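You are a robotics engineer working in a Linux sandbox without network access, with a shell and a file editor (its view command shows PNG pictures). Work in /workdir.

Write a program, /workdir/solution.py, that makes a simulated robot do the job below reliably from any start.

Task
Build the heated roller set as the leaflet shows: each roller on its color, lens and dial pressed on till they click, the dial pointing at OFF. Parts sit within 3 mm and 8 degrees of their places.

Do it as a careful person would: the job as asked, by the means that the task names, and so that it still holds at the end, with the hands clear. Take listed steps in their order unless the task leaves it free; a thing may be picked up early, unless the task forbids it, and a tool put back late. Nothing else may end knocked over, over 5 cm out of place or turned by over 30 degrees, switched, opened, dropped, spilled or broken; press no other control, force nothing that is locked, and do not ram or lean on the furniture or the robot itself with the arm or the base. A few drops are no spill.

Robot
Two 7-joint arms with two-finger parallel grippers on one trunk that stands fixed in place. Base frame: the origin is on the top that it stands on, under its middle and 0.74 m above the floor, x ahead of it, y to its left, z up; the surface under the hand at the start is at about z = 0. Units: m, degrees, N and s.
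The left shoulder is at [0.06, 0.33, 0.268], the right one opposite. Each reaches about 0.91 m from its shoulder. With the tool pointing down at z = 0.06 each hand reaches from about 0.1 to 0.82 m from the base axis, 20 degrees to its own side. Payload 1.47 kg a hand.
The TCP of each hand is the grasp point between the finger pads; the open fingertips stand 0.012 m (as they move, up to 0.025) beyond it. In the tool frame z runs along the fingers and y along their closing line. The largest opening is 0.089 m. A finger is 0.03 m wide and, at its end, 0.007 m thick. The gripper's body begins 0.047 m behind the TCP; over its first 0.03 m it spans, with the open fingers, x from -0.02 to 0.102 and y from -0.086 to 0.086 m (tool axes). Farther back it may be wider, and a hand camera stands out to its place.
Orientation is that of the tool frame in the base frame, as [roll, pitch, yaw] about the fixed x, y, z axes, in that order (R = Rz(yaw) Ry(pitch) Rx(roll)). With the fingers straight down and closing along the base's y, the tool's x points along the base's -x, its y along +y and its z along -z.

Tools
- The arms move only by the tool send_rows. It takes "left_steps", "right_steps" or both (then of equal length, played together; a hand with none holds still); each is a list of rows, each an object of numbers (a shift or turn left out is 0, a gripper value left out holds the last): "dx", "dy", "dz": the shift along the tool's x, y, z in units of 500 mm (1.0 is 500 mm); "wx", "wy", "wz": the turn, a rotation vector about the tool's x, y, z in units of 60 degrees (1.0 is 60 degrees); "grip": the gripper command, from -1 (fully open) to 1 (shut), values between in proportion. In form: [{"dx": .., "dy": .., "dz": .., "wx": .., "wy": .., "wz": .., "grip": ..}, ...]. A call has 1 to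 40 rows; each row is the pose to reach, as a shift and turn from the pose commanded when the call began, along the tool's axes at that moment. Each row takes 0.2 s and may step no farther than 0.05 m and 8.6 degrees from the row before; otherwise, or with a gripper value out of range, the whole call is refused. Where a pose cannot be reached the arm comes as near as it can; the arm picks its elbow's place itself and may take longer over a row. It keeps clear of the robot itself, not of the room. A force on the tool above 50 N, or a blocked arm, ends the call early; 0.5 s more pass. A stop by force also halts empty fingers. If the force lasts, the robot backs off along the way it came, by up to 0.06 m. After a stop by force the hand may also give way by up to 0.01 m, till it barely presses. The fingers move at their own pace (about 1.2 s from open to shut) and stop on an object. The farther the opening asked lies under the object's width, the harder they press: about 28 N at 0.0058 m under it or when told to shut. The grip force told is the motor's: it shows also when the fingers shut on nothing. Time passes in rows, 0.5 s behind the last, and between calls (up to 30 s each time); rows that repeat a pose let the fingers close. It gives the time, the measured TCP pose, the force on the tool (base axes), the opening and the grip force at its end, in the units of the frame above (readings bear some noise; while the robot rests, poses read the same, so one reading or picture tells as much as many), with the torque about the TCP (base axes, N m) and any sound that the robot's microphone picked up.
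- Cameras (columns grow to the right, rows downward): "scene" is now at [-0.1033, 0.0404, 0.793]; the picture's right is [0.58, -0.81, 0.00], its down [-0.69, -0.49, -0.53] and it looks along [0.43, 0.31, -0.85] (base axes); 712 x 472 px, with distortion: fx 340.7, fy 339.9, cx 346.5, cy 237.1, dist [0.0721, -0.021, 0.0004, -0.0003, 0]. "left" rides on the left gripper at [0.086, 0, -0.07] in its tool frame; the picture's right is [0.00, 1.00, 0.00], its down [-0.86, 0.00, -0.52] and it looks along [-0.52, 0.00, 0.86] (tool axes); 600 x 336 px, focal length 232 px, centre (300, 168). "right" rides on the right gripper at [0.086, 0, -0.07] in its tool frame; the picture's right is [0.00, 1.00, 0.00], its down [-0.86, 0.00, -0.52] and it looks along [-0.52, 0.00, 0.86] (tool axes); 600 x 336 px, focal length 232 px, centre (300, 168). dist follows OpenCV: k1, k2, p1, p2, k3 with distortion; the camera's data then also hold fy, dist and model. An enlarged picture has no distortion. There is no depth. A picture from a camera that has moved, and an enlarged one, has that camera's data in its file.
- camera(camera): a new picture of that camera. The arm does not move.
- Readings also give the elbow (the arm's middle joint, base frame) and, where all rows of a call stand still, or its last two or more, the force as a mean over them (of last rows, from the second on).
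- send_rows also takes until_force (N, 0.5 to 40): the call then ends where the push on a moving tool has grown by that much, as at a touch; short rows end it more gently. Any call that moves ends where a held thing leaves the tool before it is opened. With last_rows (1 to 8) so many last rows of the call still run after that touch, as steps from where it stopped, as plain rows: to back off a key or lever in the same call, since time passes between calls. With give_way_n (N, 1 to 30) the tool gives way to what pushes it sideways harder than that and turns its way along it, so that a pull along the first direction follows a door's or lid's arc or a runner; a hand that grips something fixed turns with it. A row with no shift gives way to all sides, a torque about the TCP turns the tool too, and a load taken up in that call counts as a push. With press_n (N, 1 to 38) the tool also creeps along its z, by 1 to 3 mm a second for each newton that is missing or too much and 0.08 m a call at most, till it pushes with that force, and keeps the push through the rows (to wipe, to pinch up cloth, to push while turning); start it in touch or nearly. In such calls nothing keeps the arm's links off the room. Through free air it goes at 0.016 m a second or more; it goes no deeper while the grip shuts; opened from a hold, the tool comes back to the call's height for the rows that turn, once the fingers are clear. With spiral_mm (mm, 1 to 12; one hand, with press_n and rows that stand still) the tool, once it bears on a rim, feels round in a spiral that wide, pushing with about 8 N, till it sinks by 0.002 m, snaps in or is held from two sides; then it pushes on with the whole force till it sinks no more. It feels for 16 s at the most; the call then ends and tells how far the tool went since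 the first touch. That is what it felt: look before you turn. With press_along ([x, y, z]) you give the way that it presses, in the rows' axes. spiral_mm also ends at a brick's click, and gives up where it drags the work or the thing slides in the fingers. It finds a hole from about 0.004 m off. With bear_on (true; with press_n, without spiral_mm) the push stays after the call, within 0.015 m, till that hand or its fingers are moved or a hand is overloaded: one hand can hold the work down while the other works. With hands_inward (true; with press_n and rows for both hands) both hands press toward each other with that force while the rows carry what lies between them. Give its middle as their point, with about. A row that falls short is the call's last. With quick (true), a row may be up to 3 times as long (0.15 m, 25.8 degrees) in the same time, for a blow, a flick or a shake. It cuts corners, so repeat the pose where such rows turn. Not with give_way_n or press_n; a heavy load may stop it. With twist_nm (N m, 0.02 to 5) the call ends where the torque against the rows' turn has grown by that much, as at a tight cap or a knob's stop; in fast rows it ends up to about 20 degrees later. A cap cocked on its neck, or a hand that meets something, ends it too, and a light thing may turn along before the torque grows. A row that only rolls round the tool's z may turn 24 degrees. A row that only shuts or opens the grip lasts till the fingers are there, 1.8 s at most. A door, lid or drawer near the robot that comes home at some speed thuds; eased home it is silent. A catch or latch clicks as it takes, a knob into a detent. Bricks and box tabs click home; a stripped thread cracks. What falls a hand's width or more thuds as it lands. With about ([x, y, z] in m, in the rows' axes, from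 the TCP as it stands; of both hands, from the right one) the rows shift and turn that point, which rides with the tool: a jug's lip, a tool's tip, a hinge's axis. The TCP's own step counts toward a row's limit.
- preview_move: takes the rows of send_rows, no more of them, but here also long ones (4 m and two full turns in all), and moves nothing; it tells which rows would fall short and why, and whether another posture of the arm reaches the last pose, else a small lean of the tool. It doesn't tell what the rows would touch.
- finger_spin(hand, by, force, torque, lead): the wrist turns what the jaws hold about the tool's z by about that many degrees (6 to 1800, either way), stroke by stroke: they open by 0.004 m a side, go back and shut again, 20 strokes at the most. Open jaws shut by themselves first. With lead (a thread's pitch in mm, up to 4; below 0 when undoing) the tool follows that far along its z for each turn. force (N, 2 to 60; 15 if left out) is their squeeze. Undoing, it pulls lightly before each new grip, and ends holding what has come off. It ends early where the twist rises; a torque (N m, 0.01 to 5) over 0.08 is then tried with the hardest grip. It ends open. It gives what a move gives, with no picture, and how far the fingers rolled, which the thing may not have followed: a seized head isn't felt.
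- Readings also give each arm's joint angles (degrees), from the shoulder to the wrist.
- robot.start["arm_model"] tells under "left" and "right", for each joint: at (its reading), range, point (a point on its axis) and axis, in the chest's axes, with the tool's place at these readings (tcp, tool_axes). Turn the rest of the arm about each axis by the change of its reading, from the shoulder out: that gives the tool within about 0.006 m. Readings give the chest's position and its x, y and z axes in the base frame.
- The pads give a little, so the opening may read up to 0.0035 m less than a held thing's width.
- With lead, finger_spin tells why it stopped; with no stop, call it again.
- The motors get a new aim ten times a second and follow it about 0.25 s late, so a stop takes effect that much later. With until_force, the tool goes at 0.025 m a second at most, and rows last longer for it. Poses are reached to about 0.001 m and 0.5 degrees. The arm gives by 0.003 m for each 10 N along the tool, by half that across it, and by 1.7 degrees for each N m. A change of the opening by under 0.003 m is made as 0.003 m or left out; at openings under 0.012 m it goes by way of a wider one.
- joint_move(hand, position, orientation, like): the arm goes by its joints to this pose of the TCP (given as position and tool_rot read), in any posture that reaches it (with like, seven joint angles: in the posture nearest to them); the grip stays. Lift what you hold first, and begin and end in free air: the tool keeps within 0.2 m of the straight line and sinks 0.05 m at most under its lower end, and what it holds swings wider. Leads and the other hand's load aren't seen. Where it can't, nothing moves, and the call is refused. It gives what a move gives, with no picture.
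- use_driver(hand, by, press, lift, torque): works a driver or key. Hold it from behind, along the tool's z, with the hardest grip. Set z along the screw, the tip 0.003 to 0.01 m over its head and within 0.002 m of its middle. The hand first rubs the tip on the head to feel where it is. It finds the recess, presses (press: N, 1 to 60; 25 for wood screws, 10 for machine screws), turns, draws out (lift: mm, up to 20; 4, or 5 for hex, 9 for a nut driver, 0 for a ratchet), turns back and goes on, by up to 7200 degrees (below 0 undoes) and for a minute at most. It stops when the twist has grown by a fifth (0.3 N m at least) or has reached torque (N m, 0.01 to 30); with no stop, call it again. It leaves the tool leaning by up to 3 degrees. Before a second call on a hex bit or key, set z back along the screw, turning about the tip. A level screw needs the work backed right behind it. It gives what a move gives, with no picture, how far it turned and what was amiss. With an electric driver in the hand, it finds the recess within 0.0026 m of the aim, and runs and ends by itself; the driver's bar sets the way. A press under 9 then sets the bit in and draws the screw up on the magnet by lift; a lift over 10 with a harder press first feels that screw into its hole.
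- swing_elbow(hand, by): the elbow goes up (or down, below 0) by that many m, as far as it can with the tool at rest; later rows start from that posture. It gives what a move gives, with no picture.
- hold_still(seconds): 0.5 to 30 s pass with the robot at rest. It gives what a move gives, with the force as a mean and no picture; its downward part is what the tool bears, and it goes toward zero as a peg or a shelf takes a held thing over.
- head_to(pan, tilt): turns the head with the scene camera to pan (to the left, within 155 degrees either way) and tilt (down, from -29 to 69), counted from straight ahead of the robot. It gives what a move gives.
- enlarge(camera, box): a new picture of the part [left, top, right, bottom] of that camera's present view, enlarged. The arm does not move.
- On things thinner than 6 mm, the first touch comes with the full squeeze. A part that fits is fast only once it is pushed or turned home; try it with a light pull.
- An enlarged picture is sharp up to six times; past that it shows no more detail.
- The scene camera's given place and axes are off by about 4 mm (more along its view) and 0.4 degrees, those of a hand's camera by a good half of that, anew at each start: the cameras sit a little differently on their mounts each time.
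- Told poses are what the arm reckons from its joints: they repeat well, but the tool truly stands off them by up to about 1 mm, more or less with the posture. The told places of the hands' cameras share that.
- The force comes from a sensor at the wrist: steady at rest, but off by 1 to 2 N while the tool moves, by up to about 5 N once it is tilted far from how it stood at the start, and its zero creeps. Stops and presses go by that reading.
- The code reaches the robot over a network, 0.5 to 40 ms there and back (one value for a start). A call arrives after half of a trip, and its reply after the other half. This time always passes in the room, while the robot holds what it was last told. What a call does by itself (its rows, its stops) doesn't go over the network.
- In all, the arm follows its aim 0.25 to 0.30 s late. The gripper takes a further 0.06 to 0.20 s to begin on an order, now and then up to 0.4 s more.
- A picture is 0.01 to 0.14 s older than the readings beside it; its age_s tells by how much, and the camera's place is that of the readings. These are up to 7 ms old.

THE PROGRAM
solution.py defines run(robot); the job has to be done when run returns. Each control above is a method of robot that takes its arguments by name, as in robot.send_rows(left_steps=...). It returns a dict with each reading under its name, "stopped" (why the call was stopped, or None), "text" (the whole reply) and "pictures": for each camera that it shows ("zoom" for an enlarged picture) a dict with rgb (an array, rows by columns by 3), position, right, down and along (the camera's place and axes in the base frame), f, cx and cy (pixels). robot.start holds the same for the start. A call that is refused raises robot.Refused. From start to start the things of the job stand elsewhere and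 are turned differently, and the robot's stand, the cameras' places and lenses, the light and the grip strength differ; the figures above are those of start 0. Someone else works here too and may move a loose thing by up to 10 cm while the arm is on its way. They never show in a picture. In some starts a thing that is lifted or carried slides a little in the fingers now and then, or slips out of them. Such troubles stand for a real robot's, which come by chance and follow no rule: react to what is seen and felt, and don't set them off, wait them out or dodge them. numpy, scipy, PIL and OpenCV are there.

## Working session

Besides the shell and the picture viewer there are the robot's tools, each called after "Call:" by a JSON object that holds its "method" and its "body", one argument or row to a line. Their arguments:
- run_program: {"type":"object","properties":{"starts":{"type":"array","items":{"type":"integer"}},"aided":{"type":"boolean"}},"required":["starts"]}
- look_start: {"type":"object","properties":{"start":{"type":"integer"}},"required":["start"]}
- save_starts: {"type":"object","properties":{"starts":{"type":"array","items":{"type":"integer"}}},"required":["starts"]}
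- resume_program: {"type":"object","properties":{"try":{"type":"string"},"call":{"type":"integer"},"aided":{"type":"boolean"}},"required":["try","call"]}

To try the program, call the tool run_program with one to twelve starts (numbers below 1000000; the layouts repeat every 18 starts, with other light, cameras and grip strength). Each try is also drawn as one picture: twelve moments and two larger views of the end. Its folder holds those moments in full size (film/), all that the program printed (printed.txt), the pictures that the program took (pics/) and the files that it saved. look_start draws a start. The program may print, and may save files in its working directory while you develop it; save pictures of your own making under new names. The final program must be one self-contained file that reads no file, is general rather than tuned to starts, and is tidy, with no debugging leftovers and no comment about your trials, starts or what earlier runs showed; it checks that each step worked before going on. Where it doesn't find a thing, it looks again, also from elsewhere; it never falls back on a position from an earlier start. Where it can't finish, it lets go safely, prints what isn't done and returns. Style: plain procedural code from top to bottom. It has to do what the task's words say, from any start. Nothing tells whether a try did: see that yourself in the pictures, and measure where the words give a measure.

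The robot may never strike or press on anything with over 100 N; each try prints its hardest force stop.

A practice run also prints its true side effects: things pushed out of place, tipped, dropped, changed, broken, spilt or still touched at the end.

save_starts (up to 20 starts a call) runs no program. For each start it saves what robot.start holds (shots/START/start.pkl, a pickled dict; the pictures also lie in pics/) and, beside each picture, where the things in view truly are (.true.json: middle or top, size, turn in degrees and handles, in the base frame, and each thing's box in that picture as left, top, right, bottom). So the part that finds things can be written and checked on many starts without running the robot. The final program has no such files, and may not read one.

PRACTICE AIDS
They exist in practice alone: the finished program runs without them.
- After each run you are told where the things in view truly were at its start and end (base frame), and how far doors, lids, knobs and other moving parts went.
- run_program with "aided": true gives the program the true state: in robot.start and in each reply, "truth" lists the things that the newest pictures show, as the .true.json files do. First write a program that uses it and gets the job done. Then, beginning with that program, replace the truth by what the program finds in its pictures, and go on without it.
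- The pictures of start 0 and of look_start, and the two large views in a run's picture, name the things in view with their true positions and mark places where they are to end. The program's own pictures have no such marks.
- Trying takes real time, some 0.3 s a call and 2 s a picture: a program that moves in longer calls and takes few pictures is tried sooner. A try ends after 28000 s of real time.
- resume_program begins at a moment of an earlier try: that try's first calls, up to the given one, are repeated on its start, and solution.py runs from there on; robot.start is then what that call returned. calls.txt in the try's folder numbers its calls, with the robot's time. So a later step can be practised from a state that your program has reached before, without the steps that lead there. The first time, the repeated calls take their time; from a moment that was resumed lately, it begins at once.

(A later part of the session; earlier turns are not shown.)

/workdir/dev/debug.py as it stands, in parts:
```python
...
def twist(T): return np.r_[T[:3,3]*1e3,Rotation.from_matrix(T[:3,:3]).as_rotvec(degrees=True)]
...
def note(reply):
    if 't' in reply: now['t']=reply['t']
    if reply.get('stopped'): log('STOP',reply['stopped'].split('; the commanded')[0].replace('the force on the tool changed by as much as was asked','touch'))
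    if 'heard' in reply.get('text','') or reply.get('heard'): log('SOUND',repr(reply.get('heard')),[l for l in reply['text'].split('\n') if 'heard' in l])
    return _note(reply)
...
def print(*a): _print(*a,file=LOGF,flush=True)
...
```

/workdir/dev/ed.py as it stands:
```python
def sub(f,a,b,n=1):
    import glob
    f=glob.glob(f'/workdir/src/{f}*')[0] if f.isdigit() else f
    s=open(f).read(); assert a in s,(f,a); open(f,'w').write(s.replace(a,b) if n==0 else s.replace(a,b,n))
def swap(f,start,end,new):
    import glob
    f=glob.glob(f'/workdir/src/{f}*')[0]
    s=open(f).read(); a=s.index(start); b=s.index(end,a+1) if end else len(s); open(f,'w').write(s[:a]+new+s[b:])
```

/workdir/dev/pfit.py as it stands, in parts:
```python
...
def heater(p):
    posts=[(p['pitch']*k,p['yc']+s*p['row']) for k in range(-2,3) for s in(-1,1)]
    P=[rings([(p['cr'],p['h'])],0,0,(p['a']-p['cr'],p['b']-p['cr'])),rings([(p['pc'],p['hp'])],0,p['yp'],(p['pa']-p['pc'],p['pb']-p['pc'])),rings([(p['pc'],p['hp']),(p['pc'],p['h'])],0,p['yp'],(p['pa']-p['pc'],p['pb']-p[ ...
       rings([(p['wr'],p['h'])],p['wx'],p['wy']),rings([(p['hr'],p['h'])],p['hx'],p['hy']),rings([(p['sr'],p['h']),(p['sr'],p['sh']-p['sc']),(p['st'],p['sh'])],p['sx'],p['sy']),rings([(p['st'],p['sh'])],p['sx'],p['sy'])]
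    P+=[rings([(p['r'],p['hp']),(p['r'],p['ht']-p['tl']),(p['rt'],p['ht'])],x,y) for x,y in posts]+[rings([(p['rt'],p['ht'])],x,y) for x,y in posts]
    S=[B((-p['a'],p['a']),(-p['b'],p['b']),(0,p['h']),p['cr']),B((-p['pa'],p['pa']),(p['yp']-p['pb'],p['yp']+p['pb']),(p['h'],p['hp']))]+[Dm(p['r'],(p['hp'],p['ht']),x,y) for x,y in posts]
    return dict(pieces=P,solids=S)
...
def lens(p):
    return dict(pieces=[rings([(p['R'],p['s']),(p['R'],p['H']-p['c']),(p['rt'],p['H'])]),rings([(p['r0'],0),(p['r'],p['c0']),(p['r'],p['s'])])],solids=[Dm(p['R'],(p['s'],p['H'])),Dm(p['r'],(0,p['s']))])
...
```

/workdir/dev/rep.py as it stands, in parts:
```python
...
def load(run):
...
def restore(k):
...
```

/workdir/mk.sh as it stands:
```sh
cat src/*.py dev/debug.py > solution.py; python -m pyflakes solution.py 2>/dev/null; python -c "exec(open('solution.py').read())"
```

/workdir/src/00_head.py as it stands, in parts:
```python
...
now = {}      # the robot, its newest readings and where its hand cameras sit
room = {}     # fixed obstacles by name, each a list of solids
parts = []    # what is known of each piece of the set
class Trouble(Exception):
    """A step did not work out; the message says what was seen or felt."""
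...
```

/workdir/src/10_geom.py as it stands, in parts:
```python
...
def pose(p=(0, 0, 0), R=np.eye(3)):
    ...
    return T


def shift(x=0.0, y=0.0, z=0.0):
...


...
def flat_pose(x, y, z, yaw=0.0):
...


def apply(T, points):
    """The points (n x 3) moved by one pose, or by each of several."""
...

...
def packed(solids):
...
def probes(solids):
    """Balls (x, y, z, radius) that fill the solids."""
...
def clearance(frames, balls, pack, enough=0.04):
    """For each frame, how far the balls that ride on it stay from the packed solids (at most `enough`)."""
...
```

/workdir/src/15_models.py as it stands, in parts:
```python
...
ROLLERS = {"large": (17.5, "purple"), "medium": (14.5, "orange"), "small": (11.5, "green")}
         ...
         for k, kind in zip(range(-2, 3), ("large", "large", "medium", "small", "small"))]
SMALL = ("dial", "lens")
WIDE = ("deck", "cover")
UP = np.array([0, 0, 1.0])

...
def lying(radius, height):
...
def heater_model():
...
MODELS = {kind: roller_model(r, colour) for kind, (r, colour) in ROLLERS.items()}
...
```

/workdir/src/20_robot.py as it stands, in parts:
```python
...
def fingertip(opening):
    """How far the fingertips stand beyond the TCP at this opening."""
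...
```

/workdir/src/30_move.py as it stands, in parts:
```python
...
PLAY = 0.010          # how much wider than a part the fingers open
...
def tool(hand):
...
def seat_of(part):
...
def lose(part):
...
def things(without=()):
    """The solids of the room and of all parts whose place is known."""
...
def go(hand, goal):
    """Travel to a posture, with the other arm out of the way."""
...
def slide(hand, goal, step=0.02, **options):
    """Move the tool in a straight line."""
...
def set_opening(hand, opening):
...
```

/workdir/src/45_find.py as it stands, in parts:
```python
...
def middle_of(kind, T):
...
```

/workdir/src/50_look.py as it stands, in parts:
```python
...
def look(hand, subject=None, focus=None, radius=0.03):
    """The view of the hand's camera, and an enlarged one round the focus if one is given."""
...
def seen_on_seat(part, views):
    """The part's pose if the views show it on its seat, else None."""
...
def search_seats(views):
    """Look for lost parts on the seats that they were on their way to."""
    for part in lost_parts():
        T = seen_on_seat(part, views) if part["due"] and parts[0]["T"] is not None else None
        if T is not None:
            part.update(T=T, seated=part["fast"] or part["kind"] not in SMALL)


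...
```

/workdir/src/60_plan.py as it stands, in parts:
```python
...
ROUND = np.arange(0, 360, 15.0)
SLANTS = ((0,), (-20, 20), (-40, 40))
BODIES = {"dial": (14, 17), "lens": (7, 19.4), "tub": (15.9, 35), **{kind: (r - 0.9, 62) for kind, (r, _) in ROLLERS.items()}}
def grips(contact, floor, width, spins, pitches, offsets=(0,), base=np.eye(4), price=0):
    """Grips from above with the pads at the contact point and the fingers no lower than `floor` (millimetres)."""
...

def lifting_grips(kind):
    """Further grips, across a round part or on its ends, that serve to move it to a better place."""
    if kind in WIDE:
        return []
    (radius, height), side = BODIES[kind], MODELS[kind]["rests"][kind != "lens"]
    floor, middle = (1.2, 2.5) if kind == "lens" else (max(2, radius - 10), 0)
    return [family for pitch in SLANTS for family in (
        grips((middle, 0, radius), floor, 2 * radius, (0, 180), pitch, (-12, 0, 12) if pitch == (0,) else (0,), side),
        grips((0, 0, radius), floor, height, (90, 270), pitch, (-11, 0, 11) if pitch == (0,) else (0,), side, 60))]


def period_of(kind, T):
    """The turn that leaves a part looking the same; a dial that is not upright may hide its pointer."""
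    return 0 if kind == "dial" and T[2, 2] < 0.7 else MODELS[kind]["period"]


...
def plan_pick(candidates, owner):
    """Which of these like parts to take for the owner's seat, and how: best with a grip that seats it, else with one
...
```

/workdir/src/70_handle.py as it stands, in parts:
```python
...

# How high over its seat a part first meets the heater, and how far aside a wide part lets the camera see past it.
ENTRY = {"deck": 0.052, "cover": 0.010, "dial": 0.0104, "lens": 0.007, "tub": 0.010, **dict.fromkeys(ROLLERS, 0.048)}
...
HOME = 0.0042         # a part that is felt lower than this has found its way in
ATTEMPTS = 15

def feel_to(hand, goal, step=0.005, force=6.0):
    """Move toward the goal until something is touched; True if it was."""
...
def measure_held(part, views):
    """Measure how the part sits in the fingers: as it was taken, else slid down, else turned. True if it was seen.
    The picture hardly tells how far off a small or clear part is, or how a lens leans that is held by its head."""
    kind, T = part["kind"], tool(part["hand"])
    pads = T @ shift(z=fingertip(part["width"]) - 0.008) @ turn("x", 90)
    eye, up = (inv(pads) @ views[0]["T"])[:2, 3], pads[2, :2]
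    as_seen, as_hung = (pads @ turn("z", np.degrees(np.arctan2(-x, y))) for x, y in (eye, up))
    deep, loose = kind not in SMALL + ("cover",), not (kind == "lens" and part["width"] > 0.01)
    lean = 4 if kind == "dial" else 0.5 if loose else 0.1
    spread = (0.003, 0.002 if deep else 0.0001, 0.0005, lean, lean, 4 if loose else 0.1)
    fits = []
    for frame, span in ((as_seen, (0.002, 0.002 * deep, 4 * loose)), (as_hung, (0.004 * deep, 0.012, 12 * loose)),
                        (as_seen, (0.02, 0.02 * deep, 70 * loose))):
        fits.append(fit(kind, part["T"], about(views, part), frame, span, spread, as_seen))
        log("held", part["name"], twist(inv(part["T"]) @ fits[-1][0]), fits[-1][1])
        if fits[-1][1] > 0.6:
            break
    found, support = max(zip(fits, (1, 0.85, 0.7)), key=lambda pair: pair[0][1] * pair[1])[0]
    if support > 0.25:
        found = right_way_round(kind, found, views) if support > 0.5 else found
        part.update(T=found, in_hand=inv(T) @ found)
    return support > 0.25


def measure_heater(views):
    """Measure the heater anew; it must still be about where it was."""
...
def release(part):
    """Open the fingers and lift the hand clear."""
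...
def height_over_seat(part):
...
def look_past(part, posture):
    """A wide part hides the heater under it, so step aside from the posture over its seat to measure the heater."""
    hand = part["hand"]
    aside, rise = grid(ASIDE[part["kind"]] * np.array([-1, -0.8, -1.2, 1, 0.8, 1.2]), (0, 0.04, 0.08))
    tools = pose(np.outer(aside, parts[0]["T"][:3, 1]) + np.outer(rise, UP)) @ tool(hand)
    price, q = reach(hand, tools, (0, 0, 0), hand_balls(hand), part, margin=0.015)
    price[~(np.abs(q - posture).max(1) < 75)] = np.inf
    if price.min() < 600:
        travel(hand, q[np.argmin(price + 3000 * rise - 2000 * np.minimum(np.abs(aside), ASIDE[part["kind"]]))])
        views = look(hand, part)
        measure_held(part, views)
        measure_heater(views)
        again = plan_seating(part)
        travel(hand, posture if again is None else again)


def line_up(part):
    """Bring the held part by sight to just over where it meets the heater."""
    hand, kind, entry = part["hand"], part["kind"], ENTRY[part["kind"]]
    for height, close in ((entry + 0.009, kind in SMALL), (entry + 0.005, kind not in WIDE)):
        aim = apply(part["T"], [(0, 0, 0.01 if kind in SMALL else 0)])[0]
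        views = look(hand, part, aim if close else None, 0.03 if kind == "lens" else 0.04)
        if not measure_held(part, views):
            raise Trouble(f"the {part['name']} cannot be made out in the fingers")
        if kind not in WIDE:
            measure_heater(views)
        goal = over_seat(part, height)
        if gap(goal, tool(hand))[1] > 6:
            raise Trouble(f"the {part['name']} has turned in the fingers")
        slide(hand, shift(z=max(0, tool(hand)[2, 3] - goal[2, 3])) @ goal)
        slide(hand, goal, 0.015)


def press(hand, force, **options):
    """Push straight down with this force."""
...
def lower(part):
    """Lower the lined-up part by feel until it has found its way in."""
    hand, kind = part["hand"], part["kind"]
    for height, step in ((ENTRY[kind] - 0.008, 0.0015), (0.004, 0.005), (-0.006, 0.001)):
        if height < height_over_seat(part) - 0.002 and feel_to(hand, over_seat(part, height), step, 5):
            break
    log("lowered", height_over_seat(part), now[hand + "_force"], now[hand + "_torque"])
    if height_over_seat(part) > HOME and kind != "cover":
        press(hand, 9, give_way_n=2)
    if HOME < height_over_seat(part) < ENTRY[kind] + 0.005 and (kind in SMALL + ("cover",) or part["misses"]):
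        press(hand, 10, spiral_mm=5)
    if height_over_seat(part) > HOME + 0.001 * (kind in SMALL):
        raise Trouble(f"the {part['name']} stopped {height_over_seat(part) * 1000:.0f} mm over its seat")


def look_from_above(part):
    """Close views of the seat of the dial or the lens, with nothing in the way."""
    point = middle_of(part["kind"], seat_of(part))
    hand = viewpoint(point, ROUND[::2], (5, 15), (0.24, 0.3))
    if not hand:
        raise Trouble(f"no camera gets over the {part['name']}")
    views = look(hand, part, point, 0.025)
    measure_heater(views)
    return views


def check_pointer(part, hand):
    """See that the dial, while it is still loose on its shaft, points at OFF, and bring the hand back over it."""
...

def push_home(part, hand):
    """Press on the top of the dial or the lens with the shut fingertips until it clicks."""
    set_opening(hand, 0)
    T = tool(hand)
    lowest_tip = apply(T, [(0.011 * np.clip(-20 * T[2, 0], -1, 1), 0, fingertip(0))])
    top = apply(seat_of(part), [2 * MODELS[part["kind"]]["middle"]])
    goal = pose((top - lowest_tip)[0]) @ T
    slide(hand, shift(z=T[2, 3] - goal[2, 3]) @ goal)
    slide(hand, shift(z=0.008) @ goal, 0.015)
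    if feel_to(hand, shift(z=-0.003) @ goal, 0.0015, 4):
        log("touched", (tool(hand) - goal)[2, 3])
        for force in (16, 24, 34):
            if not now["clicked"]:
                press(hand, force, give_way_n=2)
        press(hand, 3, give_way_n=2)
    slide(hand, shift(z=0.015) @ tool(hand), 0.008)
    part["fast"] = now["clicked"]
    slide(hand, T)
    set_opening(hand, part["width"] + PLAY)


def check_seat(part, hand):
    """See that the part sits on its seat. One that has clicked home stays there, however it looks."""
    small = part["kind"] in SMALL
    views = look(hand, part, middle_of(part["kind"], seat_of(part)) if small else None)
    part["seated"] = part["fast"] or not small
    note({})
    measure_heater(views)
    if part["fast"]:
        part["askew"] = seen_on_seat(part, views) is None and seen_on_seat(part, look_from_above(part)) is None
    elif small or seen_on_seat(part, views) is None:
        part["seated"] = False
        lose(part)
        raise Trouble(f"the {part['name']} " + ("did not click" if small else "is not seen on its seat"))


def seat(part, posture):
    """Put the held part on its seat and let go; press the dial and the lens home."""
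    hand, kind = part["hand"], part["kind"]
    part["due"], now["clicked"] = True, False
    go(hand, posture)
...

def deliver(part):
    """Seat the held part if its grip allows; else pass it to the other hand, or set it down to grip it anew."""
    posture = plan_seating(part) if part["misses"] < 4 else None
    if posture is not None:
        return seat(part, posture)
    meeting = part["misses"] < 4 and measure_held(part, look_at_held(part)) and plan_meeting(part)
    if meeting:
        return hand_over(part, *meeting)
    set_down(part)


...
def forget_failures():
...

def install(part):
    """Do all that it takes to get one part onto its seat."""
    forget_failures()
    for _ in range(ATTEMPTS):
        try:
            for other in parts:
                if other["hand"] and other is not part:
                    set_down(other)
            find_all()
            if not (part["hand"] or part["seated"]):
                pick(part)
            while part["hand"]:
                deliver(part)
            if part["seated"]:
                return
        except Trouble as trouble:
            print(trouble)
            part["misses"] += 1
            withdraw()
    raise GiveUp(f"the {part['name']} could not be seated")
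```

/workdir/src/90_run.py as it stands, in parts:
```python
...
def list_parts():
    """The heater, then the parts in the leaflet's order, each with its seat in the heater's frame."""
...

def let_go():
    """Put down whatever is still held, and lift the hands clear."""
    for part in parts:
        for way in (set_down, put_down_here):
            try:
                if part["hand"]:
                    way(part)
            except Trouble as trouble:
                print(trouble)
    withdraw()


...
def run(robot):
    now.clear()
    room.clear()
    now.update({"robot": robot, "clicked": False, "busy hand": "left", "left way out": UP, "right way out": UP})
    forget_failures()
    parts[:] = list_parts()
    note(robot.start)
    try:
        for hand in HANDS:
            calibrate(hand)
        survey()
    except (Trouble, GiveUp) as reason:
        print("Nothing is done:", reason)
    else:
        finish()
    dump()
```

```bash
cd /workdir && export OMP_NUM_THREADS=1 OPENBLAS_NUM_THREADS=1 && python - <<'EOF'
exec(open('dev/ed.py').read())
swap('60','def lifting_grips','def period_of','''def lifting_grips(kind):
    """Further grips that serve to move a round part to a better place: across it, on its ends, or askew on the lens."""
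    if kind in WIDE:
        return []
    (radius, height), side = BODIES[kind], MODELS[kind]["rests"][kind != "lens"]
    floor, middle = (1.2, 2.5) if kind == "lens" else (max(2, radius - 10), 0)
    families = [family for pitch in SLANTS for family in (
        grips((middle, 0, radius), floor, 2 * radius, (0, 180), pitch, (-12, 0, 12) if pitch == (0,) else (0,), side),
        grips((0, 0, radius), floor, height, (90, 270), pitch, (-11, 0, 11) if pitch == (0,) else (0,), side, 60))]
    return families + [grips((1, 0, radius), floor, height, ROUND, (0,), (-13, 0, 13), side, 120)] * (kind == "lens")


''')
EOF
cat > dev/t53.py <<'EOF'
exec(open('dev/rep.py').read())
def log(*a): pass
load('037_start47')
k=len(SH)-2
restore(k); part=parts[13]; forget_failures()
t=time.time(); pl=plan_pick([part],part); print(time.time()-t, pl and (pl['hand'],pl['price'],pl['width'],twist(pl['G'])))
rng=np.random.default_rng(0); n=0; bad=0
hold=room['holder'][0][0]
while n<40:
    a=rng.uniform(0,360); r=rng.uniform(0.02,0.034)
    T=flat_pose(hold[0,3]+r*np.cos(np.radians(a)),hold[1,3]+r*np.sin(np.radians(a)),0,rng.uniform(0,360))@lying(7,19.4)
    c=clearance(T[None],probes(MODELS['lens']['solids']),packed(things([part])))[0]
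    if c<0.0005 or c>0.006: continue
    part['T']=T; n+=1
    pl=plan_pick([part],part); bad+=pl is None
    print(n,round(c*1000,1),pl and (pl['hand'],round(pl['price']),pl['toll'],pl['width']),flush=True)
print(bad)
EOF
python dev/t53.py
```

```text
0.1747274398803711 ('left', np.float64(565.3332200915618), 0.019399999999999997, array([-18.196,   9.192,  19.892, -35.176,  84.923, -35.176]))
1 3.2 ('left', 440, 400, 0.014)
2 4.3 ('left', 560, 400, 0.019399999999999997)
3 2.8 ('left', 151, 100, 0.008)
4 5.0 ('left', 201, 100, 0.008)
5 2.3 ('left', 166, 100, 0.008)
6 1.4 ('left', 511, 400, 0.014)
7 1.0 ('left', 533, 400, 0.019399999999999997)
8 1.4 ('left', 567, 400, 0.019399999999999997)
9 1.1 ('left', 566, 400, 0.014)
10 4.7 ('left', 532, 400, 0.019399999999999997)
11 3.0 ('left', 179, 100, 0.008)
12 4.9 ('left', 545, 400, 0.019399999999999997)
13 5.4 ('left', 539, 400, 0.019399999999999997)
14 0.6 ('left', 131, 100, 0.008)
15 0.7 ('left', 167, 100, 0.008)
16 4.4 ('left', 136, 100, 0.008)
17 1.3 ('left', 642, 400, 0.019399999999999997)
18 5.4 ('left', 574, 400, 0.019399999999999997)
19 3.0 ('left', 169, 100, 0.008)
20 3.6 ('left', 130, 100, 0.008)
21 4.2 ('left', 173, 100, 0.008)
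22 2.2 ('left', 515, 400, 0.014)
23 3.9 ('left', 690, 400, 0.019399999999999997)
24 3.7 ('left', 124, 100, 0.008)
25 4.5 ('left', 308, 100, 0.008)
26 4.1 ('left', 480, 400, 0.014)
27 1.1 ('left', 159, 100, 0.008)
28 3.9 ('left', 299, 100, 0.008)
29 2.5 ('left', 637, 400, 0.014)
30 4.1 ('left', 398, 100, 0.008)
31 4.7 ('left', 532, 400, 0.014)
32 4.9 ('left', 559, 400, 0.019399999999999997)
33 4.2 ('left', 132, 100, 0.008)
34 4.8 ('left', 157, 100, 0.008)
35 5.3 ('left', 492, 400, 0.014)
36 1.3 ('left', 635, 400, 0.019399999999999997)
37 0.8 ('left', 533, 400, 0.014)
38 2.0 ('left', 624, 400, 0.014)
39 1.3 ('left', 462, 400, 0.014)
40 2.7 ('left', 267, 100, 0.008)
0
```

```bash
cd /workdir && export OMP_NUM_THREADS=1 OPENBLAS_NUM_THREADS=1 && python - <<'EOF'
exec(open('dev/ed.py').read())
sub('60','floor, height, ROUND, (0,), (-13, 0, 13), side, 120)','floor, 18, ROUND, (0,), (-13, 0, 13), side, 120)')
sub('15','''SMALL = ("dial", "lens")
''','''SMALL = ("dial", "lens")
PRESSED = SMALL + ("cover",)
''')
sub('50','part["kind"] not in SMALL)','part["kind"] not in PRESSED)')
swap('70','# How high over its seat','ATTEMPTS','''# How high over its seat a part first meets the heater.
ENTRY = {"deck": 0.052, "cover": 0.010, "dial": 0.0104, "lens": 0.007, "tub": 0.010, **dict.fromkeys(ROLLERS, 0.048)}
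# A held part that is felt lower than this over its seat has found its way in.
HOME = {"deck": 0.0042, "cover": 0.0015, "dial": 0.0042, "lens": 0.0042, "tub": 0.0042, **dict.fromkeys(ROLLERS, 0.0042)}
PROUD = 0.0042        # a cover whose handle is felt higher than this stands on the deck
ASIDE = 0.11          # how far aside the deck lets the camera see past it
''')
sub('70','deep, loose = kind not in SMALL + ("cover",),','deep, loose = kind not in PRESSED,')
sub('70','"""A wide part hides the heater under it,','"""The deck hides the heater under it,')
sub('70','ASIDE[part["kind"]]','ASIDE',0)
sub('70','''        if kind not in WIDE:
            measure_heater(views)''','''        if kind != "deck":
            measure_heater(views)''')
swap('70','    if height_over_seat(part) > HOME and kind != "cover"','def look_from_above','''    if height_over_seat(part) > HOME[kind] and kind != "cover":
        press(hand, 9, give_way_n=2)
    if HOME[kind] < height_over_seat(part) < ENTRY[kind] + 0.005 and (kind in PRESSED or part["misses"]):
        press(hand, 10, spiral_mm=5)
    log("in", height_over_seat(part))
    if height_over_seat(part) > HOME[kind] + 0.001 * (kind in SMALL):
        raise Trouble(f"the {part['name']} stopped {height_over_seat(part) * 1000:.0f} mm over its seat")


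''')
sub('70','"""Close views of the seat of the dial or the lens, with nothing in the way."""','"""Close views of the part\'s seat, with nothing in the way."""')
swap('70','def push_home','def deliver','''def push_home(part, hand):
    """Press on the part's top with the shut fingertips: on the dial and the lens until they click, on the cover just
    enough to feel that it is down."""
    kind = part["kind"]
    set_opening(hand, 0)
    T = tool(hand)
    lowest_tip = apply(T, [(0.011 * np.clip(-20 * T[2, 0], -1, 1), 0, fingertip(0))])
    top = apply(seat_of(part), [2 * MODELS[kind]["middle"]])
    goal = pose((top - lowest_tip)[0]) @ T
    slide(hand, shift(z=T[2, 3] - goal[2, 3]) @ goal)
    slide(hand, shift(z=ENTRY[kind] + 0.004) @ goal, 0.015)
    touched = feel_to(hand, shift(z=-0.003) @ goal, 0.0015, 4)
    log("touched", kind, touched, (tool(hand) - goal)[2, 3])
    if touched and kind in SMALL:
        for force in (16, 24, 34):
            if not now["clicked"]:
                press(hand, force, give_way_n=2)
        press(hand, 3, give_way_n=2)
    down = touched and tool(hand)[2, 3] - goal[2, 3] < PROUD
    slide(hand, shift(z=0.015) @ tool(hand), 0.008)
    part["fast"] = now["clicked"] if kind in SMALL else down
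    slide(hand, T)
    set_opening(hand, part["width"] + PLAY)


def check_seat(part, hand):
    """See that the part sits on its seat. One that has been pressed home stays there, however it looks."""
    pressed = part["kind"] in PRESSED
    views = look(hand, part, middle_of(part["kind"], seat_of(part)) if part["kind"] in SMALL else None)
    part["seated"] = part["fast"] or not pressed
    note({})
    measure_heater(views)
    if part["fast"]:
        part["askew"] = seen_on_seat(part, views) is None and seen_on_seat(part, look_from_above(part)) is None
    elif pressed or seen_on_seat(part, views) is None:
        part["seated"] = False
        lose(part)
        raise Trouble(f"the {part['name']} " + ("did not go home" if pressed else "is not seen on its seat"))


def seat(part, posture):
    """Put the held part on its seat, let go, and make sure that it is home."""
    hand, kind = part["hand"], part["kind"]
    part["due"], now["clicked"] = True, False
    go(hand, posture)
    if kind == "deck":
        look_past(part, posture)
    line_up(part)
    lower(part)
    release(part)
    part["fast"] = kind in SMALL and now["clicked"]
    if kind == "dial" and not part["fast"]:
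        check_pointer(part, hand)
    if kind in PRESSED:
        push_home(part, hand)
    check_seat(part, hand)


''')
sub('90','''def let_go():''','''def update_heater_model():
    """Seated rollers hide the heater's posts; the dots on their caps take their place as marks to measure it by."""
    rollers = [part for part in parts if part["seated"] and part["kind"] in ROLLERS]
    dots = [apply(part["seat"], MODELS[part["kind"]]["pieces"][0]) for part in rollers]
    MODELS["heater"]["pieces"] = heater_model()["pieces"] + dots


def let_go():''')
sub('90','''            install(part)
''','''            install(part)
            update_heater_model()
''')
sub('90','''    parts[:] = list_parts()
''','''    parts[:] = list_parts()
    update_heater_model()
''')
EOF
sh mk.sh; grep -h -A8 "plan cover" runs/03[67]*/log.txt | grep -v "sight\|closed\|held\|REFUSED" | cut -c1-150 | head -20; for r in runs/03[67]*; do echo $r $(sed -n '/plan cover/,$p' $r/log.txt | grep "lowered\|press" | cut -c5-80 | tr '\n' '|'); done
```

```text
    [694] plan cover left 0 95 [-40. -26.   2. 147.   1.  59.  51.] [  0.     0.   107.96 180.     0.     0.  ]
    [714] heater [ 3.08  0.15 -0.01  0.   -0.01  0.03] 0.6463
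--
    [658] plan cover left 0 204 [ 53. -17. -76. 126. -19.  60.  75.] [  0.     0.   107.96 180.     0.     0.  ]
    [683] heater [-3.07  1.67  0.01  0.   -0.    0.42] 0.3512
    [692] STOP stopped in row 8 (left hand): touch
--
    [614] plan cover left 0 195 [ 40. -21. -64. 131. -22.  61.  81.] [ -0.    -0.   107.96   0.   180.     0.  ]
    [639] heater [-1.1   1.07  0.05  0.01 -0.01 -0.08] 0.3727
    [648] STOP stopped in row 9 (left hand): touch
--
    [587] plan cover left 0 175 [-66. -18.  34. 137.  11.  58.  57.] [ -0.    -0.   107.96   0.   180.     0.  ]
    [612] heater [-0.02 -1.13 -0.02  0.    0.02 -0.23] 0.3452
--
    [602] plan cover left 0 64 [ -9. -30.  -1. 150.  -1.  60. -99.] [ -0.    -0.   107.96   0.   180.     0.  ]
    [622] heater [-0.61 -0.45 -0.04 -0.02  0.01  0.19] 0.3232
    [634] STOP stopped in row 7 (left hand): touch
--
    [693] plan cover left 0 168 [-43. -29.   5. 149.   3.  60.  57.] [  0.     0.   107.96 180.     0.     0.  ]
    [720] heater [ 0.62 -0.39 -0.05  0.02 -0.   -0.23] 0.5242
runs/036_start12 [727] lowered -0.0019 [0.1, -0.1, -2.3] [-0.01, 0.02, 0.01]|
runs/036_start15 [694] lowered 0.0083 [0.1, 0.2, -1.4] [0.1, 0.08, -0.01]|[697] press 10 {'spiral_mm': 5} 0.1524 False [0.4, 0.3, -2.3] [-0.05, 0.04, |
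runs/036_start17 [650] lowered 0.0076 [0.4, -0.1, -0.3] [0.23, 0.1, 0.04]|[652] press 10 {'spiral_mm': 5} 0.1501 False [0.1, -0.5, -0.8] [-0.16, 0.08,|
runs/036_start4 [623] lowered 0.0076 [-0.4, -0.6, -2.8] [0.11, -0.07, 0.02]|[626] press 10 {'spiral_mm': 5} 0.1494 False [-0.5, -0.6, -2.4] [0.03, -0.01|
runs/036_start8 [635] lowered -0.0015 [0.7, -4.0, -2.9] [-0.19, -0.12, 0.04]|
runs/036_start9 [733] lowered -0.0009 [0.4, -0.2, -2.4] [0.04, 0.07, 0.01]|
runs/037_start36 [668] lowered 0.0068 [-0.4, 1.0, -3.0] [-0.17, -0.05, 0.01]|[685] press 10 {'spiral_mm': 5} 0.1492 False [-1.8, 6.9, 4.3] [-0.12, 0.01, |
runs/037_start37 [733] lowered -0.0017 [0.0, 0.2, -1.8] [-0.01, 0.05, 0.02]|
runs/037_start38 [627] lowered 0.0004 [0.2, -1.1, 0.2] [0.39, -0.03, -0.01]|
runs/037_start39 [771] lowered -0.0022 [0.2, 0.0, -3.3] [0.0, 0.02, -0.01]|
runs/037_start41 [676] lowered 0.0003 [-0.4, 0.3, 0.0] [0.13, -0.01, -0.01]|
runs/037_start42 [656] lowered 0.0094 [0.3, 0.3, -2.4] [-0.05, 0.03, -0.01]|[673] press 10 {'spiral_mm': 5} 0.1483 False [2.4, -5.1, 5.8] [-0.07, 0.24, |
runs/037_start43 [633] lowered 0.0096 [0.3, -0.9, -1.8] [-0.1, 0.11, 0.01]|[636] press 10 {'spiral_mm': 5} 0.1483 False [0.1, -1.3, -2.4] [-0.03, 0.05,|
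runs/037_start46 [600] lowered 0.0087 [-0.1, 0.0, -2.4] [0.01, -0.03, -0.01]|[605] press 10 {'spiral_mm': 5} 0.1497 False [-0.6, -0.1, -1.3] [-0.14, -0.0|
runs/037_start47
runs/037_start49 [670] lowered 0.0085 [0.2, 0.1, -1.3] [-0.04, 0.06, -0.01]|[674] press 10 {'spiral_mm': 5} 0.1537 False [-0.4, -0.2, -1.5] [-0.01, -0.1|
runs/037_start50 [766] lowered -0.0021 [-0.9, -0.4, -2.6] [0.06, -0.15, -0.01]|
runs/037_start52 [659] lowered 0.0065 [-0.3, -0.1, -1.4] [0.09, -0.04, 0.04]|[662] press 10 {'spiral_mm': 5} 0.1484 False [-0.8, -0.2, -0.9] [-0.2, -0.1,|
```

```bash
cd /workdir && export OMP_NUM_THREADS=1 OPENBLAS_NUM_THREADS=1 && python - <<'EOF'
exec(open('dev/ed.py').read())
swap('70','HOME = {','PROUD','''HOME = {**dict.fromkeys(ENTRY, 0.0042), "cover": 0.0015}
''')
sub('70','''        press(hand, 10, spiral_mm=5)
''','''        press(hand, 10, spiral_mm=5)
        feel_to(hand, shift(z=-0.008) @ tool(hand), 0.001, 5)
''')
EOF
sh mk.sh
```

```text
(no output)
```

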